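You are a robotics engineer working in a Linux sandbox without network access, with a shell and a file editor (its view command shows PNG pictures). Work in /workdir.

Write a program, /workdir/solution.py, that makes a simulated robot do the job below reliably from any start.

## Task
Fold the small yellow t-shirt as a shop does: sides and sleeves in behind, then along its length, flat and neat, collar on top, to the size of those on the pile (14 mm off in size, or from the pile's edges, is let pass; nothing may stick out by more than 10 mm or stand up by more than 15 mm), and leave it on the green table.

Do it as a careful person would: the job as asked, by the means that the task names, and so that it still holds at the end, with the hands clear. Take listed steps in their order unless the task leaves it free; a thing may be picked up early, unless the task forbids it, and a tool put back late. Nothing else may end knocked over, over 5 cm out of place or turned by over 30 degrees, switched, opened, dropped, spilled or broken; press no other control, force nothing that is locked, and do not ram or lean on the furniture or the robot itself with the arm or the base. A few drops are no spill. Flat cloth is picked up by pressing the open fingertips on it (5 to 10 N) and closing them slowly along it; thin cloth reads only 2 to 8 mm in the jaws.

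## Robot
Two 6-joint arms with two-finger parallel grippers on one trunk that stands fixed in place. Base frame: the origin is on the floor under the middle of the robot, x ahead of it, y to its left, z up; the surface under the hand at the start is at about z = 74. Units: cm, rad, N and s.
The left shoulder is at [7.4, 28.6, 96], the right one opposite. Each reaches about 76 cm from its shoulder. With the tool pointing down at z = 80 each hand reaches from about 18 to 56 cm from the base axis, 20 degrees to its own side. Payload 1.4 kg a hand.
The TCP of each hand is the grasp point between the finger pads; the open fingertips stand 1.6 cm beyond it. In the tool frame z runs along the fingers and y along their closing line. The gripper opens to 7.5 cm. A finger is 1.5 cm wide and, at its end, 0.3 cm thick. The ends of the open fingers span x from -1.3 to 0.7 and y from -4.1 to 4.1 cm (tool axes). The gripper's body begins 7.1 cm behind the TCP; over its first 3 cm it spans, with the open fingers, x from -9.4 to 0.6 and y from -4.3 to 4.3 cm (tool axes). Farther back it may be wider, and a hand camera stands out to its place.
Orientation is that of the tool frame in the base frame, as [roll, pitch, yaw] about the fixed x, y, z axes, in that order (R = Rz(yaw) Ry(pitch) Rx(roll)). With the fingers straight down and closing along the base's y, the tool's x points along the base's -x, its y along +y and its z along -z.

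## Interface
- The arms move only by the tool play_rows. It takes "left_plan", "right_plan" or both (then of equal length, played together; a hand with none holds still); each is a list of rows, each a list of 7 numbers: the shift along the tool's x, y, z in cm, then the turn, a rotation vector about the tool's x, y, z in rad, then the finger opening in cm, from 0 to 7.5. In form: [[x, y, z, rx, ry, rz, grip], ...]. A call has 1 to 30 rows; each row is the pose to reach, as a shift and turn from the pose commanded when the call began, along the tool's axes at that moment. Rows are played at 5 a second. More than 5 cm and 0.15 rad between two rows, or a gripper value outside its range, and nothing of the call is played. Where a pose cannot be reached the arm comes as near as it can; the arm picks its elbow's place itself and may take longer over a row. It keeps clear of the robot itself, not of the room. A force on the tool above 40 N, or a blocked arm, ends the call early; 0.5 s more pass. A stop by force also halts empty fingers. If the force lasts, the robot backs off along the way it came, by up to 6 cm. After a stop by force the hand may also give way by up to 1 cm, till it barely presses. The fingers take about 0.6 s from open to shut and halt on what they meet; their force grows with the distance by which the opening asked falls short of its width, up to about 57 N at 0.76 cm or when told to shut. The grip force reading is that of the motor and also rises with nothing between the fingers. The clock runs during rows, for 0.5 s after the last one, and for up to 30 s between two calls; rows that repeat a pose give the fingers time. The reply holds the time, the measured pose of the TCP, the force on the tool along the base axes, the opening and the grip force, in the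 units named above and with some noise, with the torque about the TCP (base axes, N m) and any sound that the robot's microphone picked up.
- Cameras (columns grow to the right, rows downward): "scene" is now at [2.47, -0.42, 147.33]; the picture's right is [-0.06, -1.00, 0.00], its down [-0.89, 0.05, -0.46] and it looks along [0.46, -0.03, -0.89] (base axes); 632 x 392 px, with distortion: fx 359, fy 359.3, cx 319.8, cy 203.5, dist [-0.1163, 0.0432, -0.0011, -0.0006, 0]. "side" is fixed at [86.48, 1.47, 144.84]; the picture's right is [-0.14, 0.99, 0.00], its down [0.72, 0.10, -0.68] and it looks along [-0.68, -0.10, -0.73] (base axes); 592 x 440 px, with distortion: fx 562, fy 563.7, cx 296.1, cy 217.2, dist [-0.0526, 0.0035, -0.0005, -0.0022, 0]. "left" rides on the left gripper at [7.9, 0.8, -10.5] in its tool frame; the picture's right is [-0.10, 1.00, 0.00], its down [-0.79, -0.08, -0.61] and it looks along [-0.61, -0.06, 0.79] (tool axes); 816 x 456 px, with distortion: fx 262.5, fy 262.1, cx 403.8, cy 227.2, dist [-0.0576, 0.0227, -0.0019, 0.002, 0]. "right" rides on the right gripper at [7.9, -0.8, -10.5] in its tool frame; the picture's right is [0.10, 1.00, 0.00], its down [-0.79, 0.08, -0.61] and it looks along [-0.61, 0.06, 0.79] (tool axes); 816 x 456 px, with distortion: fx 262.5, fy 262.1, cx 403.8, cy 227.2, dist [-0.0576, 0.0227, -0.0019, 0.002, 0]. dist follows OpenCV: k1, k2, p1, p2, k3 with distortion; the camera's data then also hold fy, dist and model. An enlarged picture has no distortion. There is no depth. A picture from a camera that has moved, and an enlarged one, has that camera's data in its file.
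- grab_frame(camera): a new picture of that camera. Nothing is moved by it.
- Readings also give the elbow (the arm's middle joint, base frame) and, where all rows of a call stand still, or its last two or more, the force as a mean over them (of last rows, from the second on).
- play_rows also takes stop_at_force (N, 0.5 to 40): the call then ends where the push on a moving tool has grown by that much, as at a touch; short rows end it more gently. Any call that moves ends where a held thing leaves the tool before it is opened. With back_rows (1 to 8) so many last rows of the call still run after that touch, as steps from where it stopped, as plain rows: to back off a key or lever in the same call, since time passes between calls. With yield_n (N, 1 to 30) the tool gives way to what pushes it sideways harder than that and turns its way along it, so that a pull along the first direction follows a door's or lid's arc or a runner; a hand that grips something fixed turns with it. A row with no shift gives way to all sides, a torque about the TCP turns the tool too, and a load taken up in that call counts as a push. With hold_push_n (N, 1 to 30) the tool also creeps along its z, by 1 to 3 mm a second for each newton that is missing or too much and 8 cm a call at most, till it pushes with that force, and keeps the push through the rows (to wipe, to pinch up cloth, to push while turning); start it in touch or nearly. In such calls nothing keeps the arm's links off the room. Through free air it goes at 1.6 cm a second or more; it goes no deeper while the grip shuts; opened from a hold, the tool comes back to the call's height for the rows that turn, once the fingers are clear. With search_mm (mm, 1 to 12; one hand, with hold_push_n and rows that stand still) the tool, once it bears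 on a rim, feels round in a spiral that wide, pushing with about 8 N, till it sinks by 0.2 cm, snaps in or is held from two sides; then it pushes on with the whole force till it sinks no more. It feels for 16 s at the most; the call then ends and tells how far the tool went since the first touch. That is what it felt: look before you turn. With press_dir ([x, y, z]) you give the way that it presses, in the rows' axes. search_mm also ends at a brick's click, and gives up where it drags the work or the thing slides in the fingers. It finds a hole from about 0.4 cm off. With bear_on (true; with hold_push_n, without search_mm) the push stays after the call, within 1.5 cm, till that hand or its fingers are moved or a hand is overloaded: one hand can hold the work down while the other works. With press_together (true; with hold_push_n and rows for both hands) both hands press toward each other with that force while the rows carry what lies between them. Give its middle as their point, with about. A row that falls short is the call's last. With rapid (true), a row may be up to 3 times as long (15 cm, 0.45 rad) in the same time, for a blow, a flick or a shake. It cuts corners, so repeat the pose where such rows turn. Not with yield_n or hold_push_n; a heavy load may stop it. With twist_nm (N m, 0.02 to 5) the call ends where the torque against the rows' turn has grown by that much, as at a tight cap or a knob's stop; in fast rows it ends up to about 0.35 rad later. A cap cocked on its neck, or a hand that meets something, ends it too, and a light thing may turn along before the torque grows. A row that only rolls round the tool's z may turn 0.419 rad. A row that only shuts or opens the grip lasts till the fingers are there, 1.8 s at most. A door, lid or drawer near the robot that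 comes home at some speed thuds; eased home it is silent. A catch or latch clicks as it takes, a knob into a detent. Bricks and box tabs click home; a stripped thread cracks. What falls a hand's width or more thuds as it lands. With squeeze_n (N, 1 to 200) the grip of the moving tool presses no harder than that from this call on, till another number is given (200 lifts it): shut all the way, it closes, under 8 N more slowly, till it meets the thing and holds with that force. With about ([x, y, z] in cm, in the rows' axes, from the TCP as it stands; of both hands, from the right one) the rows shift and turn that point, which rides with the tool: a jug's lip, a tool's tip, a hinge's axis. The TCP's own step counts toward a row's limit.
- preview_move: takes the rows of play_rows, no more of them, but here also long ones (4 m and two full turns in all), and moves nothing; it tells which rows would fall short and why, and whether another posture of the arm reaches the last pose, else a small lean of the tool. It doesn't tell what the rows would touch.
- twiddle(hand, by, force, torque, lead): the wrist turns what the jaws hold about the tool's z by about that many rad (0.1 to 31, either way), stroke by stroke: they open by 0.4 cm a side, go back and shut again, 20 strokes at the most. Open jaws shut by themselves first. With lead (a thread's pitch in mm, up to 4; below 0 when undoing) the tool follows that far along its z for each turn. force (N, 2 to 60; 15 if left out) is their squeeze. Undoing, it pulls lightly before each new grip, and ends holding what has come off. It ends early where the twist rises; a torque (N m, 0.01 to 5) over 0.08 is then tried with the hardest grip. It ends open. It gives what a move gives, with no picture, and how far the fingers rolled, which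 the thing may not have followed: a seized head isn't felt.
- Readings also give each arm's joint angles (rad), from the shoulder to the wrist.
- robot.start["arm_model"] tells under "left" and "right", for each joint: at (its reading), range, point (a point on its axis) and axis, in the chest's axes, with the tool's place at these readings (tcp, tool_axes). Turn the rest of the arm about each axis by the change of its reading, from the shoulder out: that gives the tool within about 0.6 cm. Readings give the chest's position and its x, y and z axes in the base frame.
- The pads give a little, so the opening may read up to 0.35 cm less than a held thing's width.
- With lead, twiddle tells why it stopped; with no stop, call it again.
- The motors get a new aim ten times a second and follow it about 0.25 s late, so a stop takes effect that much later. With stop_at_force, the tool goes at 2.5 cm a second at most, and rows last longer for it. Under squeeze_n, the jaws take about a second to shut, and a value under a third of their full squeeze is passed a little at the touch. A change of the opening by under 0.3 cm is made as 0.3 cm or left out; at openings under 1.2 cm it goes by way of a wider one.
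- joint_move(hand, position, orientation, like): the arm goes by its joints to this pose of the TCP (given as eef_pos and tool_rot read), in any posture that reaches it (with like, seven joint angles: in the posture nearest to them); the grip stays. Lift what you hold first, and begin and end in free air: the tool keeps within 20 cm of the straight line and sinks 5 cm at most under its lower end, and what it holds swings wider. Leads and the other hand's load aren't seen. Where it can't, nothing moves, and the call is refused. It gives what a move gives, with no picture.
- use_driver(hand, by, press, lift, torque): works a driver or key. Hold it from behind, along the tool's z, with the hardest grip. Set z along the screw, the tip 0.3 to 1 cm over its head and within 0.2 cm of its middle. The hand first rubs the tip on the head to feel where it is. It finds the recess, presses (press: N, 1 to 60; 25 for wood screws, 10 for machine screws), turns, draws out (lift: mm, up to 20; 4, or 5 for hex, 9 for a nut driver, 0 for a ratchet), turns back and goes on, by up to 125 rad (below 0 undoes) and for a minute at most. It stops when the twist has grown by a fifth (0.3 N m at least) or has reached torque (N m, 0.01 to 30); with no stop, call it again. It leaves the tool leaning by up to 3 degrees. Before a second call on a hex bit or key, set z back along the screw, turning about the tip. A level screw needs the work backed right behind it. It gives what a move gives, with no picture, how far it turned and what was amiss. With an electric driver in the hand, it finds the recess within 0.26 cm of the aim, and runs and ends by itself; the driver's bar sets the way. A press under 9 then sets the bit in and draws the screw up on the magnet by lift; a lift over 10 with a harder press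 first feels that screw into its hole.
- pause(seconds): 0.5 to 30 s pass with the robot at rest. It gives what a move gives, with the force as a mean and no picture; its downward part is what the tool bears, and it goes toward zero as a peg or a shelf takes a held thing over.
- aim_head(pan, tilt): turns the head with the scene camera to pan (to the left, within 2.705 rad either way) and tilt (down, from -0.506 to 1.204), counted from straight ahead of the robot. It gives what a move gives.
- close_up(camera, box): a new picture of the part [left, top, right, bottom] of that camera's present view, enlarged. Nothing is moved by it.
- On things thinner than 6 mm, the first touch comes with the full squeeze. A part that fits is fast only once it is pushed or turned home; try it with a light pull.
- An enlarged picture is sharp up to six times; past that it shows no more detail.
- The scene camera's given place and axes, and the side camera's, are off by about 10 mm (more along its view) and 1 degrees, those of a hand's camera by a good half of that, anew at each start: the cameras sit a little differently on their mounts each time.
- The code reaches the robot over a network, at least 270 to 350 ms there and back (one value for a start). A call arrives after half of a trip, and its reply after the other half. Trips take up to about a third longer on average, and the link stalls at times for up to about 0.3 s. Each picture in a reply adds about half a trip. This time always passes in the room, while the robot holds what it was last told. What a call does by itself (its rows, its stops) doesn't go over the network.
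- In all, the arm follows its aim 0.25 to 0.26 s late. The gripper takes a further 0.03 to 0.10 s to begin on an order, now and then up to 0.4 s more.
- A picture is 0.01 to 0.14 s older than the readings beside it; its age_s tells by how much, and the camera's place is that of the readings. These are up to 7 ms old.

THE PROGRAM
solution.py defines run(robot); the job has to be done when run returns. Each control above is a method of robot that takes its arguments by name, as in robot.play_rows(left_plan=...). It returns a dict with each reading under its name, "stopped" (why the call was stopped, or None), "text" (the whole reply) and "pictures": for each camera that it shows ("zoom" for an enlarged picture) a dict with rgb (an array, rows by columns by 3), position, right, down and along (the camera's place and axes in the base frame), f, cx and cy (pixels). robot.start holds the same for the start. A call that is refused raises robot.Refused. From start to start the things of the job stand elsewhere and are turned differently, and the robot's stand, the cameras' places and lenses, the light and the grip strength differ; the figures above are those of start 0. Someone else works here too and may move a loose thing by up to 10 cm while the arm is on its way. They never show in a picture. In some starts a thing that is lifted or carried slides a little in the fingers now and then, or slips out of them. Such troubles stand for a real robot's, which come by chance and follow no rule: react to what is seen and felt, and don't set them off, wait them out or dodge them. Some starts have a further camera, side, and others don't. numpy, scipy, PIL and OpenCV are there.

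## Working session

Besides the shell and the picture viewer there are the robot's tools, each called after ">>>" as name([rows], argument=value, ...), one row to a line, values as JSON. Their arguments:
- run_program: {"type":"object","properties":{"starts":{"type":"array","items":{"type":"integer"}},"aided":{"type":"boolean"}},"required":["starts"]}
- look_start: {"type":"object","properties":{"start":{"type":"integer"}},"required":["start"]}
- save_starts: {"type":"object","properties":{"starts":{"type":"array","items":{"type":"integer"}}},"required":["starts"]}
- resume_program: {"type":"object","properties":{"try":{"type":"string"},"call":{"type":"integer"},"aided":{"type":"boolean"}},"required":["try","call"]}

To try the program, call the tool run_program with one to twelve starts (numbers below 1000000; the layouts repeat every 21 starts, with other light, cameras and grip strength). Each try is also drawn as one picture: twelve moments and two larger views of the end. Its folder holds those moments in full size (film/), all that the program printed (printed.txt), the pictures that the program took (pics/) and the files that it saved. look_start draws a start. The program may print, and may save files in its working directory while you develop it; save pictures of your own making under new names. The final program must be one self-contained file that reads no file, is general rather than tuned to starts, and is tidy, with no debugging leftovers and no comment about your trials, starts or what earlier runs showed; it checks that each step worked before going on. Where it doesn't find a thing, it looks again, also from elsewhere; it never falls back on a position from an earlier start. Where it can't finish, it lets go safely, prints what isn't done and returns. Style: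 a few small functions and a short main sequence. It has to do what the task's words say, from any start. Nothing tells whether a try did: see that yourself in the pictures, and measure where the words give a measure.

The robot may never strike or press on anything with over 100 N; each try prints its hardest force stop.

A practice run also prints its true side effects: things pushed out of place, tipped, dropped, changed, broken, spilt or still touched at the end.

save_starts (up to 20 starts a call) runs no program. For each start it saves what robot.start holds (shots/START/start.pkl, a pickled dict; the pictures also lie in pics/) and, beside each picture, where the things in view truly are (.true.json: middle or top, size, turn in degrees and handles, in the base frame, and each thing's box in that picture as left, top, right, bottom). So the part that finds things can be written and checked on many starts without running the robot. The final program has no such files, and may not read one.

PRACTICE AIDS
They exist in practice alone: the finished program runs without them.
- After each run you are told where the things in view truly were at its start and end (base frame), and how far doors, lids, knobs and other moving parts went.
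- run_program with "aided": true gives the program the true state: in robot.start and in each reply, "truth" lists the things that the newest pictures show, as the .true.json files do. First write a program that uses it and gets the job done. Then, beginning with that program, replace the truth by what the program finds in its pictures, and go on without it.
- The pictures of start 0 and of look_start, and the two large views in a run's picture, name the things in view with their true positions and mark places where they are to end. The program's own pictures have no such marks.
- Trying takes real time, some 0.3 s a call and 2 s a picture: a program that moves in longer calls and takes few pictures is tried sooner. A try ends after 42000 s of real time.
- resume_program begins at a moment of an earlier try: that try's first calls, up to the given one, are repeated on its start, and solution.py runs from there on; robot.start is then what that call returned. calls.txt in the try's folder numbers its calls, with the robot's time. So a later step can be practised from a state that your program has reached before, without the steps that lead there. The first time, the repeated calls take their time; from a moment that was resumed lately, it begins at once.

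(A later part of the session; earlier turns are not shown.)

```bash
cd /workdir; sed -n 1,420p final.py
```

```text
"""Fold the small yellow t-shirt to the size of those on the pile.

The shirt lies back up, its hem toward the robot. It is slid square and within reach, the right hand folds in
one side and then the other by the sleeve, and both hands bring the shoulders over onto the hem. Before each step
the head camera tells how far the job has got. Near the cloth the hand cameras correct the arms' own readings.

Lengths are in cm. On the shirt, `a` runs from the hem to the collar and `s` from the middle line to the left.
"""
import cv2
import numpy as np
from scipy.ndimage import median_filter
from scipy.optimize import least_squares
from scipy.spatial import cKDTree
from scipy.spatial.transform import Rotation as Rot

TABLE = 74.0
UP = np.array([0.0, 0.0, 1.0])
LEVEL = np.array([1.0, 1.0, 0.0])
SIDE = {'left': 1, 'right': -1}
BASE = {'left': np.array([6.0, 30.0]), 'right': np.array([6.0, -30.0])}
PARK = {'left': ([30, 24, 96], -0.2), 'right': ([18, -54, 96], -1.0)}
TIP = np.array([0.5, 0.0, 1.6])         # where the fingertips touch, in the tool's axes
EMPTY = 0.015                           # shut jaws that read less hold no cloth

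HALF_SHIRT = [(0, 0), (0, 13.45), (20.45, 13.6), (19.2, 17.2), (26.3, 21.7), (27.1, 21.3), (31.2, 14.3),
              (34.9, 5.9), (35.9, 4.7), (34.9, 2.4), (34.65, 0)]
LENGTH, SHOULDER = 35.9, 34.4           # from the hem to the collar's tips, and to the folded shoulders' corners
PILE_SIZE = np.array([17.8, 16.3])      # length and width of a folded shirt
LEEWAY = 1.4
FOLD_LINE = 7.6                         # the side folds spread a little under the last fold
GYRATION = 11.4                         # the radius of gyration of the shirt's weight
FLAT, ONE_SIDE, STRIP, FOLDED = range(4)


class Upset(Exception):
    """A step went wrong; it can be begun again after a new look."""


class Failed(Exception):
    """The job can't be finished."""


# ---------------------------------------------------------------- geometry

class Frame:
    """Where the shirt lies: the middle of its hem, and its heading."""

    def __init__(self, x, y, heading):
        self.origin, self.heading = np.array([x, y, TABLE]), heading
        self.u = np.array([np.cos(heading), np.sin(heading), 0])
        self.v = np.array([-np.sin(heading), np.cos(heading), 0])

    def __call__(self, a, s, height=0):
        return self.origin + a * self.u + s * self.v + height * UP

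    def local(self, points):
        return (points[..., :2] - self.origin[:2]) @ np.c_[self.u[:2], self.v[:2]]

    def numbers(self):
        return np.r_[self.origin[:2], self.heading]

    def toward(self, other, part, pivot):
        """The frame part of the way to another, the shirt's point `pivot` going straight."""
        heading = self.heading + (other.heading - self.heading) * part
        return frame_through(self(*pivot) * (1 - part) + other(*pivot) * part, pivot, heading)


def frame_through(place, point, heading):
    """The frame that has the shirt's point (a, s) at this place."""
    return Frame(*(place[:2] - Frame(0, 0, heading)(*point)[:2]), heading)


def stage_outlines():
    """Close points (a, s) on the shirt's outline at each stage of the job."""
    corners = np.array(HALF_SHIRT + [(a, -s) for a, s in HALF_SHIRT[-2::-1]])
    flat = np.vstack([np.linspace(p, q, int(np.linalg.norm(q - p) * 10), endpoint=False)
                      for p, q in zip(corners[:-1], corners[1:])])
    length, half = PILE_SIZE[0] + 0.7, PILE_SIZE[1] / 2
    limits = {FLAT: (LENGTH, -99, 99), ONE_SIDE: (LENGTH, -FOLD_LINE, 99), STRIP: (LENGTH, -FOLD_LINE, FOLD_LINE),
              FOLDED: (length, -half, half)}
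    return {stage: np.unique(np.clip(flat, [0, right], [top, left]).round(1), axis=0)
            for stage, (top, right, left) in limits.items()}


SHAPES = stage_outlines()


def tool(heading, tilt):
    """The tool pointing down, tilted so that the fingers point out along `heading` and their tips stay level."""
    return Rot.from_euler('ZY', [heading, -tilt]) * Rot.from_matrix(np.diag([-1.0, 1.0, -1.0]))


def reach_margin(hand, tip, turn):
    """How far the arm is from being stretched or at its wrist's stop, and the normal of the arm's plane."""
    wrist = tip + turn.apply([-4.39, 0, -16.64] - TIP)
    out = np.r_[wrist[:2] - BASE[hand], 0]
    radius = np.linalg.norm(out)
    fingers = turn.apply(UP)
    link = np.arctan2(fingers @ out / radius, fingers[2]) % (2 * np.pi)
    x, y = radius - 2 - 7.4 * np.sin(link), wrist[2] - 96 - 7.4 * np.cos(link)
    span = np.hypot(x, y)
    forearm = np.arctan2(x, y) + np.arccos(np.clip((span ** 2 + 25.23 ** 2 - 26.4 ** 2) / (2 * span * 25.23), -1, 1))
    return min((50.6 - span) / 10, 1.72 - link + forearm), np.cross(out / radius, UP)


def eased(hand, tip, turn):
    """This turn of the tool, leant outward no more than it takes to reach the point."""
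    normal = reach_margin(hand, tip, turn)[1]
    for lean in np.arange(0, 0.9, 0.02):
        leant = Rot.from_rotvec(normal * lean) * turn
        if reach_margin(hand, tip, leant)[0] >= 0:
            break
    return leant


def least_tilt(hand, tip, heading, lean=Rot.identity(), most=0.6):
    """The least tilt of the tool at which the arm reaches this point with ease."""
    for tilt in np.arange(0.1, most + 0.01, 0.05):
        if reach_margin(hand, tip, lean * tool(heading, tilt))[0] > 0.08:
            break
    return tilt


# ---------------------------------------------------------------- pictures

def lens(pic):
    matrix = np.array([[pic['f'], 0, pic['cx']], [0, pic.get('fy', pic['f']), pic['cy']], [0, 0, 1.0]])
    return matrix, np.zeros(5) if pic.get('dist') is None else np.array(pic['dist'], float)


def project(pic, points):
    """The pixels at which points of the room show."""
    d = (np.asarray(points, float) - pic['position']) @ np.c_[pic['right'], pic['down'], pic['along']]
    matrix, (k1, k2, p1, p2, _) = lens(pic)
    x, y = d[..., 0] / d[..., 2], d[..., 1] / d[..., 2]
    r = np.minimum(x * x + y * y, 4)
    gain = 1 + k1 * r + k2 * r * r
    x, y = x * gain + 2 * p1 * x * y + p2 * (r + 2 * x * x), y * gain + p1 * (r + 2 * y * y) + 2 * p2 * x * y
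    return np.stack([x, y, np.ones_like(x)], -1) @ matrix[:2].T


def rays(pic, pixels):
    """The unit rays through these pixels."""
    if not len(pixels):
        return np.zeros((0, 3))
    xy = cv2.undistortPoints(np.asarray(pixels, float).reshape(-1, 1, 2), *lens(pic)).reshape(-1, 2)
    d = xy[:, :1] * pic['right'] + xy[:, 1:] * pic['down'] + pic['along']
    return d / np.linalg.norm(d, axis=1, keepdims=True)


def hit(eye, directions, height):
    """Where rays meet the level plane at this height over the table."""
    return (eye + directions * (TABLE + height - eye[2]) / np.minimum(directions[:, 2:], -1e-3))[:, :2]


def shifted(pic, pivot, error):
    """The picture with its camera turned about a pivot by error[3:] and shifted by error[:3]."""
    turn = Rot.from_rotvec(error[3:])
    return {**pic, 'position': pivot + error[:3] + turn.apply(pic['position'] - pivot),
            **{axis: turn.apply(pic[axis]) for axis in ('right', 'down', 'along')}}


def edge_pixels(pic, gap=8, whole=False):
    """Pixels where yellow cloth borders on the green table; with `whole`, those of the biggest piece alone."""
    r, g, b = cv2.split(cv2.GaussianBlur(pic['rgb'].astype(np.float32), (0, 0), 1.0) + 1)
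    red, blue, lit = np.log(r / g), np.log(b / g), np.maximum(r, g) > 32
    table = lit & (red < -0.07) & (blue < -0.08)
    red0, blue0 = (np.median(red[table]), np.median(blue[table])) if table.sum() > 200 else (-0.2, -0.27)
    red, blue = red - red0, blue - blue0

    def clean(mask, size):
        return cv2.morphologyEx((lit & mask).astype(np.uint8), cv2.MORPH_OPEN, np.ones((size, size), np.uint8))

    yellow = clean((red > 0.2) & (blue < -0.25), 3)
    border = cv2.dilate(clean((red < 0.1) & (blue > -0.15) & (blue < 0.12), 2), np.ones((2 * gap + 1,) * 2, np.uint8))
    border[:3] = border[-3:] = border[:, :3] = border[:, -3:] = 0
    contours = cv2.findContours(yellow, cv2.RETR_EXTERNAL, cv2.CHAIN_APPROX_NONE)[0]
    pieces = [c[border[c[:, 0, 1], c[:, 0, 0]] > 0, 0] for c in contours if cv2.contourArea(c) > 400]
    pieces.append(np.zeros((0, 2), int))
    return max(pieces, key=len) if whole else np.vstack(pieces)


def outline(pic, height=0.4, whole=False):
    """The cloth's edge as points (x, y), taken to lie at this height over the table."""
    return hit(pic['position'], rays(pic, edge_pixels(pic, whole=whole)), height)


def thinned(points, count):
    return points[::max(1, len(points) // count)]


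def fit(points, shape, guess):
    """The frame near `guess` that lays a shape on the points, and the share of them that it explains."""
    if len(points) < 20 or len(shape) < 20:
        return guess, 0.0
    tree, points, x = cKDTree(shape), thinned(points, 300), guess.numbers()

    def misses(x):
        return tree.query(Frame(*x).local(points))[0]

    for scale in (1.5, 0.6, 0.25):
        x = least_squares(misses, x, loss='cauchy', f_scale=scale, x_scale=[1, 1, 0.05], max_nfev=25).x
    return Frame(*x), float((misses(x) < 0.5).mean())


def recognise(points, edge, stages):
    """Of these stages, the one whose outline is most like the points: how like (0 to 1), the stage and its frame."""
    found = []
    for stage in stages if len(points) >= 100 else ():
        shape = SHAPES[stage]
        for heading in (-0.35, 0, 0.35):
            a, s = Frame(0, 0, heading).local(points).T
            far_end = Frame(0, 0, heading)(a.max(), (s.min() + s.max()) / 2)
            guess = frame_through(far_end, (shape[:, 0].max(), (shape[:, 1].min() + shape[:, 1].max()) / 2), heading)
            frame = fit(points, shape, guess)[0]
            seen, due = frame.local(points), shape[frame.origin[0] + shape @ [frame.u[0], frame.v[0]] > edge + 1]
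            if len(due):
                likeness = (cKDTree(shape).query(seen)[0] < 1).mean() * (cKDTree(seen).query(due)[0] < 1).mean()
                found.append((likeness, stage, frame))
    return max(found, key=lambda f: f[0], default=(0, None, None))


def camera_error(pic, pixels, pivot, edge, height, guess, spread, rounds):
    """The shift and turn of a camera (see `shifted`) that lay these pixels on a known edge, and the share that fit."""
    d, tree, arm = thinned(rays(pic, pixels), 250), cKDTree(edge), pic['position'] - pivot

    def misses(x):
        turn = Rot.from_rotvec(x[3:])
        return tree.query(hit(pivot + x[:3] + turn.apply(arm), turn.apply(d), height))[0] * np.sqrt(-d[:, 2])

    x = guess
    for scale, weight in rounds:
        x = least_squares(lambda x: np.r_[np.sqrt(np.log1p((misses(x) / scale) ** 2) * weight / len(d)),
                                          (x - guess) / spread], x, x_scale=spread, max_nfev=30).x
    return x, float((misses(x) < 0.3).mean())


def fingertips(pic, tip, turn, width):
    """The way from a hand's camera to the middle of its fingertips, in the tool's axes; they stand before cloth."""
    red, pixels = cv2.GaussianBlur(pic['rgb'][..., 0].astype(np.float32), (0, 0), 0.7), []
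    for side in (-1, 1):
        u, v = project(pic, tip + turn.apply([0, side * (width / 2 + 0.2), 0])).astype(int)
        window = red[v - 28:v + 32, u - 30:u + 30]
        labels = cv2.connectedComponents((window < 0.66 * np.median(window[:25])).astype(np.uint8))[1]
        rows, columns = np.nonzero(labels == np.bincount(labels[-1], labels[-1] > 0).argmax())
        if not labels[-1].any() or rows.min() == 0:
            return turn.inv().apply(tip - pic['position'])
        pixels.append([u - 30 + columns[rows <= rows.min() + 2].mean(), v - 28 + rows.min()])
    d = turn.inv().apply(rays(pic, pixels))
    d /= np.linalg.norm(d[:, [0, 2]], axis=1, keepdims=True)
    return d.mean(0) * (width + 0.5) / (d[1, 1] - d[0, 1])


def gripper_mask(pic, tip, turn, width):
    """The part of a hand's picture that its own gripper may hide."""
    mask, w = np.zeros(pic['rgb'].shape[:2], np.uint8), width / 2
    finger = np.array([(0.2, w, 0.2), (0.2, w + 0.5, 0.2), (-2, w, 0), (-8, w, -7), (0.2, w, -8), (0.2, w + 2.4, -7)])
    body = [(x, y, z) for x, z in ((0.3, -7.3), (1, -12)) for y in (-6.5, 6.5)]
    for part in (finger, finger * [1, -1, 1], body):
        cv2.fillConvexPoly(mask, cv2.convexHull(project(pic, tip + turn.apply(part)).astype(np.int32)), 1)
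    return cv2.dilate(mask, np.ones((13, 13), np.uint8)) > 0


def table_map(pic, shirt):
    """The x of the table's near edge, and the y of the pile's near side (None where no pile shows)."""
    (hem_x, hem_y), steps = shirt.origin[:2], np.arange(55, -55, -0.25)
    x, y = np.meshgrid(hem_x + 17 + steps, hem_y - 12 + steps, indexing='ij')
    grid = np.stack([x, y, np.full_like(x, TABLE)], -1)
    top = cv2.remap(np.ascontiguousarray(pic['rgb']), project(pic, grid).astype(np.float32), None, cv2.INTER_LINEAR)
    top = cv2.GaussianBlur(top.astype(np.float32), (0, 0), 1.2) + 2
    red, blue, lit = np.log(top[..., 0] / top[..., 1]), np.log(top[..., 2] / top[..., 1]), top.max(2) > 20
    green = lit & (x > hem_x) & (x < hem_x + 35) & (np.abs(y - hem_y) < 30) & (red < 0)
    red, blue = red - np.median(red[green]), blue - np.median(blue[green])
    table = ((lit & (red < 0.15)) | (blue < -0.25))[x[:, 0] < hem_x + 6][:, np.abs(y[0] - hem_y) < 16]
    edge = x[x[:, 0] < hem_x + 6, 0][np.argmin(median_filter(table.mean(1), 11) > 0.5)] + 1.45
    other = (lit & (blue > 0.11) & (red < 0.1) & (x > edge + 3) & (x < edge + 45) & (y < hem_y)).astype(np.uint8)
    count, labels, stats, _ = cv2.connectedComponentsWithStats(
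        cv2.morphologyEx(other, cv2.MORPH_OPEN, np.ones((7, 7), np.uint8)))
    if count < 2:
        return edge, None
    pile = grid[labels == 1 + stats[1:, cv2.CC_STAT_AREA].argmax()]
    return edge, hit(pic['position'], pile - pic['position'], 3.5)[:, 1].max()


# ---------------------------------------------------------------- arms

class Arm:
    """One arm: what it reads, what it was last told, and how far its readings are off."""

    def __init__(self, name, reading):
        self.name, self.side = name, SIDE[name]
        self.offset, self.twist, self.tip_from_camera = np.zeros(3), Rot.identity(), None
        self.read(reading)
        self.told = (self.tip, self.turn, self.width)

    def read(self, reading):
        self.turn = Rot.from_euler('xyz', reading[self.name + '_tool_rot'])
        self.tip = np.array(reading[self.name + '_eef_pos']) + self.turn.apply(TIP)
        self.width = reading[self.name + '_grip_width']
        self.push = reading[self.name + '_force'][2]

    def place(self):
        """Where the fingertips truly are."""
        return self.tip + self.offset

    def rows(self, poses):
        """The rows for play_rows that lead through these poses (tip, turn, opening)."""
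        tip0, turn0, _ = self.told
        back, tcp0 = turn0.inv(), tip0 - turn0.apply(TIP)
        return [np.r_[back.apply(tip - turn.apply(TIP) - tcp0), (back * turn).as_rotvec(),
                      np.clip(width, 0, 7.5)].tolist() for tip, turn, width in poses]


def interpolate(ways, step):
    """Ways of equally many poses, filled in so that no row is longer than `step` or turns too far."""
    filled = [[] for _ in ways]
    for i in range(len(ways[0]) - 1):
        legs = [(way[i], way[i + 1], (way[i][1].inv() * way[i + 1][1]).as_rotvec()) for way in ways]
        count = int(np.ceil(max(max(np.linalg.norm(q[0] - p[0]) / step, np.linalg.norm(turn) / 0.12, 1e-3)
                                for p, q, turn in legs)))
        for poses, (p, q, turn) in zip(filled, legs):
            poses += [(p[0] + (q[0] - p[0]) * k, p[1] * Rot.from_rotvec(turn * k), p[2] + (q[2] - p[2]) * k)
                      for k in np.arange(1, count + 1) / count]
    return filled


class Bot:
    """The robot, with what it knows of the table and of the shirt."""

    def __init__(self, robot):
        self.robot = robot
        self.arms = self.left, self.right = Arm('left', robot.start), Arm('right', robot.start)
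        self.head_pic, self.head_error = None, (np.zeros(3), np.zeros(6))
        self.edge, self.pile = -np.inf, None
        self.stage = self.shirt = self.outline = None

    def play(self, ways, step):
        """Lead arms together through poses (tip, turn, opening) as they read them."""
        ways = {arm: [arm.told] + [(tip, eased(arm.name, tip, turn), width) for tip, turn, width in way]
                for arm, way in ways.items()}
        filled = interpolate(list(ways.values()), step)
        for first in range(0, len(filled[0]), 30):
            parts = {arm: poses[first:first + 30] for arm, poses in zip(ways, filled)}
            reply = self.robot.play_rows(**{arm.name + '_plan': arm.rows(poses) for arm, poses in parts.items()})
            cut_short = reply['stopped'] or 'out of reach' in reply['text']
            for arm in self.arms:
                arm.read(reply)
            for arm, poses in parts.items():
                arm.told = (arm.tip, arm.turn, poses[-1][2]) if cut_short else poses[-1]
            dev_move(self, parts, reply, cut_short)  #DEV
            if cut_short:
                return

    def go(self, ways, step=3.0, fine=False):
        """Lead arms through true poses (tip, turn[, opening]); `fine` makes up for their present lag."""
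        told = {}
        for arm, way in ways.items():
            shift, width = (arm.told[0] - arm.tip if fine else 0) - arm.offset, arm.told[2]
            told[arm] = []
            for tip, turn, *opening in way:
                width = opening[0] if opening else width
                told[arm].append((np.asarray(tip, float) + shift, arm.twist.inv() * turn, width))
        self.play(told, step)

    def by(self, ways, step=3.0):
        """Lead arms through (shift, opening), counted from what they were last told."""
        self.play({arm: [(arm.told[0] + shift, arm.told[1], width) for shift, width in way]
                   for arm, way in ways.items()}, step)

    def settle(self, poses):
        """Bring arms closely to true poses, against their joints' friction."""
        for _ in range(2):
            if poses:
                self.go({arm: [pose] for arm, pose in poses.items()}, 1.0, fine=True)
            poses = {arm: pose for arm, pose in poses.items()
                     if np.linalg.norm((arm.place() - pose[0]) * [1, 1, 0.5]) >= 0.3}

    def park(self):
        self.go({arm: [(PARK[arm.name][0], tool(PARK[arm.name][1], 0))] for arm in self.arms}, 4.5)

    def grab(self, camera):
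        return self.robot.grab_frame(camera=camera)['pictures'][camera]

    def zoom(self, centre, half=26):
        """An enlarged picture from the head of a square of the table."""
        corners = project(self.head_pic, [[centre[0] + i * half, centre[1] + j * half, TABLE]
                                          for i in (-1, 1) for j in (-1, 1)])
        size = np.array(self.head_pic['rgb'].shape[1::-1])
        box = np.r_[np.clip(corners.min(0), 0, size - 20), np.clip(corners.max(0), 20, size)].astype(int)
        reply = self.robot.close_up(camera='scene', box=box.tolist())
        dev_zoom(self, reply, centre, half)  #DEV
        return shifted(reply['pictures']['zoom'], *self.head_error)

    def view(self, frame):
        """What shows of the shirt's outline while the hands are at work."""
        points = outline(self.zoom(frame(17, 0)))
        return points[np.linalg.norm(points - frame(17, 0)[:2], axis=1) < 36]

    def sight(self, arm, within=32, touching=False):
        """Correct an arm's readings by the shirt's outline in its camera; touching, only tell where the tips are."""
        pic, first = self.grab(arm.name), arm.tip_from_camera is None
        if first:
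            arm.tip_from_camera = fingertips(pic, arm.tip, arm.turn, arm.width)
            log('   tipv', arm.name, arm.tip_from_camera)  #DEV
        tip = pic['position'] + arm.turn.apply(arm.tip_from_camera)
        guess = np.r_[arm.place() - tip, arm.twist.as_rotvec()]
        spread = np.array([1, 1, 0.75, 0.03, 0.03, 0.03]) * (2 if first else 1)
        if touching:
            guess[2], spread[2] = TABLE + 0.1 - tip[2], 0.1
        pixels = edge_pixels(pic, gap=18)
        pixels = pixels[~gripper_mask(pic, tip, arm.turn, arm.width)[pixels[:, 1], pixels[:, 0]]]
        d = rays(pic, pixels)
        pixels = pixels[(d[:, 2] < -0.25) & (np.linalg.norm(hit(pic['position'], d, 0.25) - tip[:2], axis=1) < within)]
        error, share = guess, 0.0
        if len(pixels) >= 20:
            error, share = camera_error(pic, pixels, tip, self.outline, 0.5 if self.stage == STRIP else 0.25,
                                        guess, spread, ((1.5, 30), (0.5, 60), (0.2, 100)))
        log('   sight', arm.name, 'TOUCH' * touching, 'at', tip + error[:3], 'off', tip + error[:3] - arm.tip, 'turn', np.degrees(error[3:]).round(1), 'q', round(share, 2), 'n', len(pixels))  #DEV
        trusted = share > 0.5 and np.linalg.norm((error - guess)[:2]) < 3.5 * spread[0]
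        if touching:
```

```bash
cd /workdir; sed -n 420,890p final.py
```

```text
        if touching:
            return tip + error[:3] if trusted else arm.place()
        if not trusted:
            raise Upset('the shirt is not where it was seen')
        arm.offset, arm.twist = tip + error[:3] - arm.tip, Rot.from_rotvec(error[3:])


# ---------------------------------------------------------------- looking

def spot(bot):
    """An enlarged picture of the whole shirt, with the hands out of the way; None if it doesn't show."""
    bot.head_pic = bot.grab('scene')
    points = outline(bot.head_pic, whole=True)
    if len(points) < 60:
        return None
    pic = bot.zoom((points.min(0) + points.max(0)) / 2, 27)
    return pic if len(edge_pixels(pic, whole=True)) >= 200 else None


def survey(bot):
    """Find the flat shirt and the table's edge, and set the head camera right by the shirt's known outline."""
    bot.park()
    for x, y in ((48, -12), (48, -30), (48, 8), (60, -12)):
        bot.robot.aim_head(pan=float(np.arctan2(y, x + 3)), tilt=float(np.arctan2(148 - TABLE, np.hypot(x, y) - 3)))
        pic = spot(bot)
        shirt = pic and recognise(outline(pic, whole=True), bot.edge, [FLAT])[2]
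        if shirt:
            known = np.array([shirt(a, s)[:2] for a, s in SHAPES[FLAT]])
            error = shirt(17, 0), camera_error(pic, edge_pixels(pic, whole=True), shirt(17, 0), known, 0.4, np.zeros(6),
                                               np.array([2, 2, 1.5, 0.025, 0.025, 0.03]), ((0.6, 100), (0.2, 150)))[0]
            likeness, _, shirt = recognise(outline(shifted(pic, *error), whole=True), bot.edge, [FLAT])
            log('SURVEY', round(likeness, 2), error[1][:3], np.degrees(error[1][3:]))  #DEV
            if likeness > 0.75:
                bot.head_error = error
                bot.edge = table_map(shifted(bot.head_pic, *error), shirt)[0]
                return
    raise Failed('no flat yellow t-shirt is to be seen')


def look(bot, stages):
    """With the hands out of the way, find at which of these stages the shirt is, and where it and the pile lie."""
    bot.park()
    for _ in range(3):
        pic = spot(bot)
        points = outline(pic, whole=True) if pic else np.zeros((0, 2))
        points = points[points[:, 0] > bot.edge - 0.5]
        likeness, stage, shirt = recognise(points, bot.edge, stages)
        log('LOOK', stage, round(likeness, 2), shirt and shirt.numbers())  #DEV
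        if likeness > 0.25:
            break
    else:
        raise Failed('the shirt no longer lies in a shape that can be folded')
    if stage == ONE_SIDE:
        shirt = track(points, shirt, SHAPES[FLAT], lambda a, s: s > -5)
    if stage < STRIP:
        bot.pile = table_map(shifted(bot.head_pic, *bot.head_error), shirt)[1]
    bot.stage, bot.shirt, bot.outline = stage, shirt, points
    dev_look(bot)  #DEV


def track(points, frame, shape, part):
    """The shirt's new frame, from the part of its shape that lies still on the table."""
    found, share = fit(points[part(*frame.local(points).T)], shape[part(*shape.T)], frame)
    log('   track', found.numbers() - frame.numbers(), round(share, 2))  #DEV
    return found if share > 0.5 else frame


def meet(bot):
    """Let each hand have its first look at the shirt, with its fingertips before plain cloth."""
    shirt = bot.shirt
    if bot.left.tip_from_camera is None:
        x, y = shirt(16, 0)[:2] - BASE['left']
        bearing = Frame(*shirt(16, 0)[:2], np.arctan2(y, x))
        bot.go({bot.left: [(bearing(-15, 0, 11), tool(bearing.heading, 0.35), 7.5)]}, 4.5)
        bot.sight(bot.left, within=55)
        bot.park()
    if bot.right.tip_from_camera is None:
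        bot.go({bot.right: [(shirt(12, 0, 14), tool(shirt.heading, 0.1), 7.5)]}, 4.5)
        bot.sight(bot.right, within=55)


# ---------------------------------------------------------------- handling cloth

def backward(turn):
    """A soft, tilted wrist lets the tips creep outward as they press; this much back per cm down makes up for it."""
    fingers = turn.apply(UP)
    return -fingers * LEVEL / abs(fingers[2])


def touch(bot, poses):
    """Set the open fingertips down from just above, till they press."""
    bot.go({arm: [(tip + 2 * UP, turn)] for arm, (tip, turn) in poses.items()}, 1.0, fine=True)
    bot.go({arm: [(tip + 0.5 * UP, turn), (tip + 1.2 * (backward(turn) - UP), turn)]
            for arm, (tip, turn) in poses.items()}, 0.8, fine=True)
    for _ in range(2):
        light = {arm: backward(turn) - UP for arm, (_, turn) in poses.items() if arm.push < 4.5}
        if light:
            bot.by({arm: [(down / 2, arm.told[2]), (down, arm.told[2])] for arm, down in light.items()})


def press(bot, poses, width, within=32, tolerance=None):
    """Press the open fingertips on the cloth, once more if they miss by over `tolerance`; tell where they are."""
    bot.go({arm: [(tip + 8 * UP, turn, width), (tip + 4 * UP, turn)] for arm, (tip, turn) in poses.items()}, 4.0)
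    aims, places = {}, {}
    for arm, (tip, turn) in poses.items():
        bot.sight(arm, within)
        out = np.r_[tip[:2] - BASE[arm.name], 0]
        aims[arm] = tip - out / np.linalg.norm(out) * np.interp(np.linalg.norm(out), [50, 60], [0, 0.6]), turn
    for last in (False, True):
        touch(bot, aims)
        places.update({arm: bot.sight(arm, 12, touching=True) if tolerance else arm.place() for arm in aims})
        misses = {arm: (poses[arm][0] - places[arm]) * LEVEL for arm in aims}
        log('   MISS', *misses.values())  #DEV
        aims = {arm: (tip + 0.6 * misses[arm], turn) for arm, (tip, turn) in aims.items()
                if tolerance and np.linalg.norm(misses[arm]) > tolerance}
        if last or not aims:
            return places
        bot.go({arm: [(arm.place() + k * UP, turn) for k in (1, 3.5)] for arm, (_, turn) in aims.items()}, 1.5)


def pinch(bot, grips, widths, **aiming):
    """Pinch up the cloth's edge, one finger on the cloth and one sweeping in from beside it; tell where it is held.

    A grip is: the inner finger's place, the tool's turn, the side of the outer finger, and a shift for each new try.
    Each try has its own opening, and sets the outer finger a little lower than the one before.
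    """
    held = {}
    for again, width in enumerate(widths):
        left_to_do = {arm: (tip + again * shift, turn * Rot.from_rotvec([side * 0.04 * again, 0, 0]),
                            turn.apply([0, side, 0]) * LEVEL)
                      for arm, (tip, turn, side, shift) in grips.items() if arm not in held}
        places = press(bot, {arm: (tip + out * width / 2, turn) for arm, (tip, turn, out) in left_to_do.items()},
                       width, **aiming)
        openings = [*np.linspace(width, 0, 7)[1:], 0]
        bot.by({arm: [(-out * 0.8 * (width - w), w) for w in openings] for arm, (_, _, out) in left_to_do.items()})
        bot.go({arm: [(arm.place() + 2.5 * UP, turn)] for arm, (_, turn, _) in left_to_do.items()})
        held.update({arm: places[arm] - out * width / 2 for arm, (_, _, out) in left_to_do.items()
                     if arm.width > EMPTY})
        log('   TRY', again, [arm.name for arm in held])  #DEV
        if len(held) == len(grips):
            return held
    raise Upset('the fingers caught no cloth')


def carry(bot, ways, step, fine=False):
    """Move the hands with cloth in them, and make sure that it is still there."""
    bot.go(ways, step, fine)
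    if any(arm.width < EMPTY for arm in ways):
        raise Upset('the cloth slipped from the fingers')


def let_go(bot):
    """Open the fingers wherever they are, and lift the hands clear."""
    low = [arm for arm in bot.arms if arm.place()[2] < TABLE + 18]
    if low:
        bot.by({arm: [(0.3 * UP, max(arm.width, 3.0))] * 3 + [(8 * UP, max(arm.width, 3.0))] for arm in low})


def trail(shirt, point, centre, goals):
    """The frames that the shirt goes through when its point (a, s) is drawn straight to where each goal has it.

    Like a caster, the shirt swings round so that the centre of its weight trails the fingers.
    """
    frames = [shirt]
    for goal in goals:
        start = frames[-1](*point)
        count = int(np.linalg.norm(goal(*point) - start) / 1.5) + 1
        step = (goal(*point) - start) / count
        for k in range(1, count + 1):
            lever = frames[-1](*point) - frames[-1](*centre)
            swing = (lever[0] * step[1] - lever[1] * step[0]) / (GYRATION ** 2 + lever @ lever)
            frames.append(frame_through(start + k * step, point, frames[-1].heading + swing))
    return frames


def slide(bot, point, frames):
    """Press on a point (a, s) of the shirt and draw it over the table, turning with it so that it doesn't wrinkle."""
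    arm, width = bot.right, 3.7
    tilt = max(least_tilt(arm.name, f(*point), f.heading) for f in frames)
    log('SLIDE', bot.shirt.numbers(), 'to', frames[-1].numbers(), 'by', np.array(point), 'tilt', round(tilt, 2))  #DEV
    press(bot, {arm: (bot.shirt(*point), tool(bot.shirt.heading, tilt))}, width)
    point, depth = bot.shirt.local(arm.place()), (arm.told[0] + arm.offset)[2] - TABLE
    bot.go({arm: [(f(*point, depth), tool(f.heading, tilt)) for f in frames[1:]]})
    rest = (frames[-1](*point) - arm.place()) * LEVEL
    if np.linalg.norm(rest) > 0.5:
        bot.by({arm: [(rest, width)]}, 1.0)
    bot.go({arm: [(arm.place() + k * UP, tool(frames[-1].heading, tilt)) for k in (1, 8)]})


# ---------------------------------------------------------------- the job

def work_place(bot):
    """Where the shirt should lie for its next fold: in reach, and clear of the pile.

    For the second side it lies askew: drawn sideways by its middle, without turning, it would buckle at the waist.
    """
    if bot.stage == STRIP:
        return Frame(27, 0, 0)
    rightmost, clearance, heading = (-21, 27, 0) if bot.stage == FLAT else (-27, 15.5, 0.25)
    y = max(rightmost, bot.shirt(17, 0)[1] if bot.pile is None else bot.pile + clearance)
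    return frame_through(np.array([bot.edge + 18.2, y]), (17, 0), heading)


def lies_ready(bot):
    x, y, _ = bot.shirt(24, 0) - work_place(bot)(24, 0)
    return -2 < x < 2.3 and abs(y) < 3.5 and (bot.stage > FLAT or abs(bot.shirt.heading) < 0.12)


def bring(bot):
    """Slide the shirt to its work place, by the point that turns it right and pulls the cloth rather than push it."""
    shirt, goal = bot.shirt, work_place(bot)
    goals = [Frame(bot.edge + 1, 0, 0), goal] if bot.stage == STRIP and goal.origin[0] < bot.edge - 1 else [goal]
    centre, alongs, acrosses = {FLAT: ((17.4, 0), range(9, 23), range(-6, 7)),
                                ONE_SIDE: ((18.0, 2.3), np.arange(11, 14.3, 0.2), [0.7]),
                                STRIP: ((17.3, 0), np.arange(15, 18.7, 0.1), [0])}[bot.stage]

    def flaw(point):
        way = goals[0](*point) - shirt(*point)
        lead = (shirt(*point) - shirt(*centre)) @ way / max(np.linalg.norm(way), 0.1)
        return ((trail(shirt, point, centre, goals)[-1].heading - goal.heading) / 0.02) ** 2 + ((lead - 6) / 3) ** 2

    best = min(((a, s) for a in alongs for s in acrosses), key=flaw)
    slide(bot, best, trail(shirt, best, centre, goals))


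def corner(shape, direction, depth):
    """The middle of those points of a shape that stand out farthest in this direction."""
    return shape[shape @ direction > (shape @ direction).max() - depth].mean(0)


def fold_at_hem(points, frame, side):
    """How far from the middle line a side's fold meets the hem; nan where that is hidden."""
    a, s = frame.local(points).T * [[1], [side]]
    near = (s > 4) & (s < 13.8) & (np.abs(a - 2.5) < 1.5)
    log('   prof', np.array([np.median(np.r_[s[(s > 4) & (s < 13.8) & (np.abs(a - t) < 1.5)], 0]) for t in range(3, 32, 4)]).round(1))  #DEV
    return np.median(s[near]) if near.sum() > 4 else np.nan


def fold_side(bot, side):
    """Carry a sleeve over the back, and draw it toward the collar till the whole side has followed."""
    arm, shirt = bot.right, bot.shirt
    shape, width = shirt.local(bot.outline), 4.0
    inset, yaw, rest = (0.4, 0.0, 1.5) if side < 0 else (0.9, 0.15, 2.2)
    a, s = corner(shape, [0, side], 0.3) * [1, side] - [inset, 2.15]
    log('   CUFF', round(a, 2), round(s, 2))  #DEV
    if s < 14:
        raise Failed('a sleeve neither lies open nor is folded in')

    def lean(part):
        return Rot.from_rotvec(shirt.u * side * 0.45 * part)

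    def turn(part, leant=0.3):
        tilt = min(0.6, np.interp(part, [0, 1], tilts) + 0.3 * np.sin(np.pi * part))
        return lean(part * leant) * tool(shirt.heading + yaw * (1 - part), tilt)

    def arc(angle):
        part, radius = angle / np.pi, s - FOLD_LINE
        return shirt(a - np.interp(part, [0, 0.5, 0.8, 1], [0, 1.1, 2, 1.6]),
                     side * (FOLD_LINE + (radius - 3.5 * part) * np.cos(angle)),
                     1.5 + (rest + 1.5) * part + 0.55 * radius * np.sin(angle)), turn(part)

    def other_side(a, s):
        return side * s < 5

    tilts = [least_tilt(arm.name, shirt(a, side * (s + 2), 1), shirt.heading + yaw),
             least_tilt(arm.name, shirt(a + 1.5, side * (2 * FOLD_LINE - s), 3), shirt.heading, lean(1), 0.5)]
    log('FOLD', side, np.array(tilts))  #DEV
    bot.go({arm: [(shirt(a, side * (2 * FOLD_LINE - s), 9), turn(1, 0.6), width)]}, 4.5)
    bot.sight(arm)
    landing = arm.offset, arm.twist
    grip = shirt(a, side * s), turn(0), side, -0.4 * shirt.u - 0.3 * side * shirt.v
    a, s = shirt.local(pinch(bot, {arm: grip}, [width] * 3, tolerance=0.7)[arm]) * [1, side]
    log('   PICK', round(a, 2), round(s, 2))  #DEV
    carry(bot, {arm: [arc(angle) for angle in (0.6, 1.0, 1.4)]}, 3.0)
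    dev_slip(bot, ('side', side), [arm])  #DEV
    shirt = track(bot.view(shirt), shirt, shape, other_side)
    arm.offset, arm.twist = landing
    mirrored = 2 * FOLD_LINE - s
    carry(bot, {arm: [arc(angle) for angle in (1.8, 2.2, 2.55, 2.85)]}, 3.0)
    carry(bot, {arm: [(shirt(a + 0.2, side * (mirrored + 2.6), rest + 3), turn(1))]}, 1.5, fine=True)
    for pulls in range(9):
        points = bot.view(shirt)
        shirt = track(points, shirt, shape, other_side)
        wide = fold_at_hem(points, shirt, side) - FOLD_LINE
        now_a, now_s = shirt.local(arm.place())
        log('   HELD', round(now_a - a, 2), round(side * now_s - mirrored, 2), 'z', round(arm.place()[2] - TABLE, 1), 'line', round(wide + FOLD_LINE, 2))  #DEV
        if not wide > 0.3 + 0.07 * pulls or pulls == 8:
            break
        pull = np.clip(wide / 1.9, 0.35, 1.4)
        bot.settle({arm: (shirt(now_a + pull, now_s - side * 0.35 * pull, rest + 3), turn(1))})
    if wide > 3:
        carry(bot, {arm: [arc(angle) for angle in (2.55, 1.8, 1.0, 0.4, 0)]}, 3.0)
        raise Upset('the side does not follow the sleeve')
    bot.settle({arm: (shirt(now_a, side * (mirrored + 1.5), rest), turn(1, 1))})
    wrist = -arm.told[1].apply(UP)
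    wrist -= shirt.u * (wrist @ shirt.u)
    bot.by({arm: [(0.5 * UP, 1.0), (1.2 * UP + 0.5 * wrist, 2.0), (1.5 * UP + 3 * wrist, 2.0),
                  (6 * UP + 4 * wrist, 2.0)]}, 2.3)


def shoulder_turn(arm, heading, part, lean):
    """The turn of a hand that holds a shoulder, part of the way through the last fold."""
    azimuth = (1 - part) * heading - arm.side * np.radians(50 + 58 * part)
    return Rot.from_rotvec(-Frame(0, 0, heading).v * lean) * tool(azimuth, 0.6)


def take_shoulders(bot):
    """Pinch both shoulder corners; tell where each is held, as (a, s) from the middle between them."""
    shirt, grips, corners = bot.shirt, {}, {}
    shape = shirt.local(bot.outline)
    for arm in bot.arms:
        rim = shape[arm.side * shape[:, 1] > 5.5]
        if len(rim) < 20:
            raise Upset('a shoulder does not show')
        corners[arm] = corner(rim, [0.77, 0.64 * arm.side], 0.5)
        grips[arm] = (shirt(*corners[arm] - [2.0, 1.3 * arm.side]), shoulder_turn(arm, shirt.heading, 0, 0), arm.side,
                      -0.2 * shirt.u - 0.45 * arm.side * shirt.v)
    held = pinch(bot, grips, [4.8, 5.6, 6.2], within=14)
    log('   CORNERS', *corners.values(), 'PICK', *[shirt.local(held[arm]) - corners[arm] for arm in bot.arms])  #DEV
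    half = (corners[bot.left][1] - corners[bot.right][1]) / 2 + 0.25
    return {arm: shirt.local(held[arm]) - corners[arm] + [SHOULDER, arm.side * half + 0.3] for arm in bot.arms}


def draw_out(bot, holds):
    """Draw the strip away by its shoulders till its hem lies well on the table; tell its frame and its hem's shape."""
    shirt, goal = bot.shirt, Frame(max(bot.edge + 2, 35), 0, 0)
    ahead = goal.origin[0] - 0.8
    for _ in range(3):
        lean = np.clip(0.05 * (ahead - bot.shirt.origin[0]), 0, 0.45)
        frames = [shirt.toward(Frame(ahead, 0, 0), part, (LENGTH, 0)) for part in (0.5, 1)]
        carry(bot, {arm: [(f(*holds[arm], height), shoulder_turn(arm, f.heading, 0, lean * height / 5))
                          for f, height in zip(frames, (4, 5))] for arm in bot.arms}, 1.5)
        points = bot.view(goal)
        a, s = goal.local(points).T
        if (np.abs(s) < 6).sum() < 20:
            raise Upset('the hem does not show')
        guess = Frame(*goal(np.percentile(a[np.abs(s) < 6], 10), 0)[:2], shirt.heading / 2)
        shirt = track(points, guess, SHAPES[STRIP], lambda a, s: a < 13)
        short = goal.origin[0] - shirt.origin[0]
        log('   HEM', shirt.numbers(), 'short', round(short, 1), *[shirt.local(arm.place()) - holds[arm] for arm in bot.arms])  #DEV
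        if short < 0.7:
            break
        ahead += short + 0.3
    return shirt, shirt.local(points)


def side_lengths(points, shirt):
    """The folded shirt's length on the left and on the right, from points taken at the fold's height."""
    a, s = shirt.local(points).T
    far = (a > 13) & (a < 26) & (np.abs(s) < 6)
    if far.sum() < 20 or np.ptp(s[far]) < 6:
        return None
    return dict(zip(SIDE, np.polyval(np.polyfit(s[far], a[far], 1), [5.7, -5.7])))


def lay_over(bot, holds, shirt, shape, landing):
    """Bring the shoulders over onto the hem, and steer each hand so that the fold comes square."""
    ends = {arm: LENGTH + 1.5 - holds[arm][0] for arm in bot.arms}

    def pose(arm, a, height, part=1.0):
        return shirt(a, holds[arm][1], height), shoulder_turn(arm, shirt.heading, part, 0.15 + 0.3 * part)

    for arm in bot.arms:
        arm.offset, arm.twist = (arm.offset + landing[arm][0]) / 2, landing[arm][1]
    carry(bot, {arm: [pose(arm, holds[arm][0] - 7, 8, 0.45), pose(arm, 18, 10.5, 0.8)] for arm in bot.arms}, 2.0)
    dev_slip(bot, 'top', bot.arms)  #DEV
    for arm in bot.arms:
        arm.offset = landing[arm][0]
    carry(bot, {arm: [pose(arm, ends[arm] + 7, 9.7)] for arm in bot.arms}, 2.0)
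    dev_slip(bot, 'late', bot.arms)  #DEV
    shirt = track(bot.view(shirt), shirt, shape, lambda a, s: a < 6)
    for short, height in ((3.5, 7.2), (1.3, 4.0), (0, 2.6)):
        carry(bot, {arm: [pose(arm, ends[arm] + short, height)] for arm in bot.arms}, 1.5, fine=True)
        pic = bot.zoom(shirt(10, 0), 18)
        shirt = track(outline(pic), shirt, shape, lambda a, s: a < 4)
        lengths = side_lengths(outline(pic, 1.9), shirt)
        log('   LAND', short, lengths and np.array([*lengths.values()]), *[shirt.local(arm.place()) - [ends[arm], holds[arm][1]] for arm in bot.arms], np.array([arm.place()[2] - TABLE for arm in bot.arms]))  #DEV
        dev_sides(pic, shirt, shape)  #DEV
        if lengths and short < 2:
            for arm in bot.arms:
                ends[arm] -= np.clip(lengths[arm.name] - np.mean([*lengths.values()]), -0.6, 0.6)
    bot.settle({arm: pose(arm, ends[arm], 2.6) for arm in bot.arms})
    dev_held(bot, shirt, shape)  #DEV


def fold_length(bot):
    """Fold the strip in half, collar on top; if a shoulder slips, the other hand lays the strip out again."""
    bot.go({arm: [([41, bot.shirt(5, 11 * arm.side)[1], TABLE + 11], shoulder_turn(arm, 0, 1, 0.45), 4.8)]
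            for arm in bot.arms}, 4.5)
    for arm in bot.arms:
        bot.sight(arm)
    landing = {arm: (arm.offset, arm.twist) for arm in bot.arms}
    holds = take_shoulders(bot)
    shirt, shape = draw_out(bot, holds)
    far = {arm: arm.told for arm in bot.arms}
    try:
        lay_over(bot, holds, shirt, shape, landing)
    except Upset:
        bot.play({arm: [((arm.told[0] + tip) / 2 + 4 * UP, turn, 0), (tip, turn, 0), (tip - 3 * UP, turn, 0)]
                  for arm, (tip, turn, _) in far.items()}, 2.0)
        raise
    ways = {}
    for arm in bot.arms:
        out = -shoulder_turn(arm, shirt.heading, 1, 0.45).apply([0, arm.side, 0]) * LEVEL
        out /= np.linalg.norm(out)
        ways[arm] = [(0.3 * UP, 1.0), (0.6 * UP + 0.5 * out, 1.6), (0.9 * UP + 5 * out, 1.6), (7 * (UP + out), 1.6)]
    bot.by(ways, 2.3)


def pat(bot):
    """Pat the folded shirt flat with the open fingertips."""
    arm, shirt = bot.right, bot.shirt
    bot.go({arm: [(shirt(4, 0, 9), tool(shirt.heading, 0.1), 7.5)]}, 4.5)
    bot.sight(arm)
    for a, across in ((15.4, 3), (14.6, 1), (12, 2.2), (8.5, 1.2), (4, 2.5)):
        turn = tool(shirt.heading, least_tilt(arm.name, shirt(a, 3), shirt.heading))
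        bot.go({arm: [(shirt(a, s, height), turn) for s in (-across, across) for height in (6, 3, 0.1, 0.1, 3, 6)]})
        dev_patted(bot, a)  #DEV


def folded_size(bot):
    """Length and width of the folded shirt."""
    pic = bot.zoom(bot.shirt(9, 0), 15)
    low, high = (bot.shirt.local(outline(pic, height, whole=True)) for height in (0.4, 2.2))
    return np.array([np.percentile(high[:, 0], 97) - np.percentile(low[:, 0], 3), np.ptp(low[:, 1]) - 0.3])


def fold(bot):
    """Do what the shirt needs next, till it is folded."""
    slides, stages = 0, [FLAT]
    for _ in range(14):
        look(bot, stages)
        stages = [bot.stage]
        if bot.stage == FOLDED:
            return
        try:
            meet(bot)
            if slides < 2 and not lies_ready(bot):
                slides += 1
                bring(bot)
                continue
            slides, stages = 0, [bot.stage, bot.stage + 1]
            if bot.stage == STRIP:
                fold_length(bot)
                stages = [FOLDED]
            else:
                fold_side(bot, -1 if bot.stage == FLAT else 1)
        except Upset as upset:
            print(f'Looking again: {upset}.')
            log('UPSET', upset)  #DEV
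            let_go(bot)
    raise Failed('the folds did not succeed')


def run(robot):
    bot = Bot(robot)
    dev_begin(bot)  #DEV
    try:
        survey(bot)
        fold(bot)
        dev_result(bot, 'E')  #DEV
        pat(bot)
        look(bot, [FOLDED])
        dev_result(bot, 'P')  #DEV
        size = folded_size(bot)
        if np.abs(size - PILE_SIZE).max() > LEEWAY:
            raise Failed(f'the shirt is folded, but to {size[0]:.1f} x {size[1]:.1f} cm, not to the size of the pile')
        print(f'Folded to {size[0]:.1f} x {size[1]:.1f} cm.')
    except (Failed, Upset, robot.Refused) as reason:
        let_go(bot)
        print(f'Not done: {reason}.')
```

```bash
cd /workdir; cat dev.py exp.py; cat tmp/last.py; cat tmp/tru.py; ls runs | tail -30; ls tmp | head -80
```

```text
# ---- DEV
import time, sys, pickle
np.set_printoptions(precision=2, suppress=True)
T0=time.time(); VAR={}; CNT=[0]; LAST={}
def log(*a):
    with open('log.txt','a') as f: print(*a,file=f)
def ortho(p,c,half=30,res=0.1,z=TABLE+0.3):
    s=np.arange(half,-half,-res); X,Y=np.meshgrid(c[0]+s,c[1]+s,indexing='ij')
    uv=project(p,np.stack([X,Y,np.full_like(X,z)],-1)).astype(np.float32)
    return cv2.remap(np.ascontiguousarray(p['rgb']),uv[...,0],uv[...,1],cv2.INTER_LINEAR)
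def save(im,name):
    CNT[0]+=1; cv2.imwrite(f'v{CNT[0]:02d}_{name}.png',np.ascontiguousarray(im[...,::-1]))
def dev_move(b,parts,r,cut):
    f=sys._getframe(2); names=[]
    while f and len(names)<3: names.append(f.f_code.co_name); f=f.f_back
    tag=[n for n in names if n not in('go','by','carry')][0]
    for a in parts: log(f"[{r['t']:.0f}s/{time.time()-T0:.0f}] {tag} {a.name[0]} tip {a.place()} F {r[a.name+'_force']} w {a.width}")
    if cut: log('      !',[l for l in r['text'].split('\n') if not l.startswith(('left_','right_','t:','chest','head','left joints','right joints'))])
def dev_zoom(b,r,c,half):
    LAST['pic']=shifted(r['pictures']['zoom'],*b.head_error); LAST['c']=c; LAST['half']=half
    LAST['truth']=[{k:o[k] for k in o if k not in('name','box','centre')} for o in r.get('truth') or [] if 'yellow' in o['name']]
    who=sys._getframe(2).f_code.co_name
    if who=='view': who=sys._getframe(3).f_code.co_name
    if who in('lay_over','draw_out'): LAST[who]=LAST.get(who,0)+1; keep(f'{who[:3]}{LAST[who]}')
def keep(name,res=0.1):
    save(ortho(LAST['pic'],LAST['c'],LAST['half'],res),name)
    for t in LAST['truth']: log('   truth',name,t)
def dev_look(b):
    k=LAST['n',b.stage]=LAST.get(('n',b.stage),-1)+1; name='FHSE'[b.stage]+str(k); keep(name)
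    log('   AT',name,b.shirt.numbers(),'pile',b.pile and round(b.pile,1))
    if b.stage in(1,2):
        for sd in(-1,1)[:b.stage]: fold_at_hem(b.outline,b.shirt,sd)
        if k==0: dev_side(b,b.shirt(24,0),name+'_side')
def dev_side(b,c,name,half=14):
    if 'side' not in b.robot.start['pictures']: return
    p=b.robot.start['pictures']['side']; u,v=project(p,c); k=half*p['f']/np.linalg.norm(c-p['position'])
    box=[int(max(0,u-k)),int(max(0,v-k)),int(min(p['rgb'].shape[1],u+k)),int(min(p['rgb'].shape[0],v+k))]
    if min(box[2]-box[0],box[3]-box[1])>30: save(b.robot.close_up(camera='side',box=box)['pictures']['zoom']['rgb'],name)
def dev_held(b,F,shape):
    p=b.zoom(F(10,0),18); keep('held'); F=track(outline(p),F,shape,lambda a,s:a<4); log('   HELDEND',side_lengths(outline(p,1.9),F))
def dev_result(b,name):
    size=folded_size(b); keep(name,0.05); log('   SIZE',name,'len',size[0].round(1),'hem 0 wid',size[1].round(1),side_lengths(outline(LAST['pic'],1.9),b.shirt)); dev_sides(LAST['pic'],b.shirt,SHAPES[FOLDED]); dev_side(b,b.shirt(9,0),name+'_side',16)
def dev_patted(b,a):
    b.zoom(b.shirt(9,0),15)
    for t in LAST['truth']: log('   PATTED',a,round(t['top_z']-74,1))
def dev_sides(pic,F,shape):
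    Q=F.local(outline(pic,1.2))
    for sd in(1,-1):
        f=lambda Q,t:np.median(sd*Q[k,1]) if (k:=(np.abs(Q[:,0]-t)<1)&(sd*Q[:,1]>5.5)).sum()>3 else np.nan
        log('      side',sd,np.array([f(Q,t) for t in range(2,17,2)]).round(1),'was',np.array([f(shape,t) for t in(2,8,14)]).round(1))
def dev_begin(b):
    VAR.update(variant(b.robot)); log('VAR',VAR)
def dev_slip(b,when,arms):
    if VAR.get('slip')==when:
        VAR['slip']=None; arm=getattr(b,VAR['hand']); log('INJECT',when,arm.name)
        b.by({arm:[(0*UP,2.5)]*4+[(0*UP,0)]*3}); dev_side(b,b.shirt(20,0),'slipped',24); carry(b,{a:[(a.place(),a.twist*a.told[1])] for a in arms},2.0,True)
def variant(robot):
    s=IDS.get(tuple(round(v,2) for v in robot.start['left_eef_pos'][:2]))
    w,h={7:('top','left'),19:('late','right'),15:('top','right'),11:(('side',-1),'right'),1:(('side',1),'right')}.get(s,(None,None))
    return dict(id=s,slip=w,hand=h)
import sys,glob
from PIL import Image, ImageDraw
run=sys.argv[1]; starts=sys.argv[2].split(','); names=sys.argv[3].split(','); box=[float(v) for v in sys.argv[4].split(',')] if len(sys.argv)>4 else [0,0,1,1]; cols=int(sys.argv[5]) if len(sys.argv)>5 else 4
ims=[]
for s in starts:
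    for nm in names:
        f=sorted(glob.glob(f'runs/{run}_start{s}/v[0-9]*_{nm}.png'))
        f=[x for x in f if x.split('/')[-1].split('_',1)[1]==nm+'.png']
        if not f: continue
        im=Image.open(f[-1]).convert('RGB'); W,H=im.size; im=im.crop((int(W*box[0]),int(H*box[1]),int(W*box[2]),int(H*box[3])))
        w=1600//cols; im=im.resize((w,int(im.height*w/im.width)),Image.LANCZOS); ImageDraw.Draw(im).text((3,3),s+' '+nm,fill=(255,0,0)); ims.append(im)
h=max(i.height for i in ims); S=Image.new('RGB',(1600,h*((len(ims)+cols-1)//cols)))
for i,im in enumerate(ims): S.paste(im,(i%cols*(1600//cols),i//cols*h))
S.save('tmp/a.png')
import sys,re,glob,ast,numpy as np,cv2
np.set_printoptions(precision=1,suppress=True)
for d in sorted(glob.glob(f'runs/{sys.argv[1]}_start*'),key=lambda d:int(d.split('start')[1])):
    L=open(d+'/log.txt').read()
    for nm in sys.argv[2].split(','):
        m=re.findall(r'truth '+nm+r' (\{.*\})',L)
        if not m: continue
        t=ast.literal_eval(m[-1]); c=np.array(t['corners']); o=c[np.argsort(c[:,0])[:2]]; o=o[np.argsort(o[:,1])]; n=np.array(t['neck'])
        v=o[1,:2]-o[0,:2]; v/=np.linalg.norm(v); u=np.array([v[1],-v[0]]); h=(o[0,:2]+o[1,:2])/2
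        Q=np.c_[(c[:,:2]-h)@u,(c[:,:2]-h)@v]; s=re.findall(r'SIZE '+nm+r' len (\S+) hem \S+ wid (\S+)',L)
        print(d.split('start')[1].rjust(3),nm,'a',Q[:,0],'s',Q[:,1],'neck',np.array([(n[:2]-h)@u,(n[:2]-h)@v]),'z',round(t['top_z']-74,1),'cz',c[:,2]-74,s[-1:] )
018_start17
018_start19
018_start3
018_start5
018_start6
018_start7
019_start0
019_start1
019_start10
019_start11
019_start13
019_start15
019_start17
019_start19
019_start3
019_start5
019_start6
019_start7
020_start0
020_start12
020_start14
020_start16
020_start17
020_start18
020_start19
020_start2
020_start3
020_start4
020_start8
020_start9
E.pkl
P.pkl
a.png
b.png
crop.py
final_018.py
final_019.py
final_020.py
hem.py
last.py
lib_013.py
log.txt
m.png
mock.py
pinches.py
pk.py
rs.py
scenes_a.png
scenes_b.png
sh2.py
shp.py
so.py
st.py
steps_013.py
steps_016.py
t1.py
t10.py
t11.py
t2.py
t3.py
t4.py
t5.py
t6.py
t7.py
t8.py
t9.py
t_mask.py
t_touch.py
tru.py
v01_F0.png
v02_F1.png
v03_F2.png
v03_H0.png
v04_F3.png
v04_H0_side.png
v05_F4.png
v05_H1.png
v06_F5.png
v06_S0.png
v07_F6.png
v07_S0_side.png
v08_F7.png
v08_S1.png
v09_F8.png
v09_dra1.png
v09_out1.png
v10_F9.png
v10_lay1.png
v10_top.png
v11_F10.png
v11_gth1.png
v11_lay1.png
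v11_lay2.png
v12_F11.png
v12_gth2.png
v12_lay2.png
v12_lay3.png
v13_F12.png
v13_gth3.png
v13_lay3.png
v13_lay4.png
v14_F13.png
v14_gth4.png
v14_held.png
v14_lay4.png
v15_E0.png
v15_held.png
v16_E.png
v16_E0.png
v17_E.png
```

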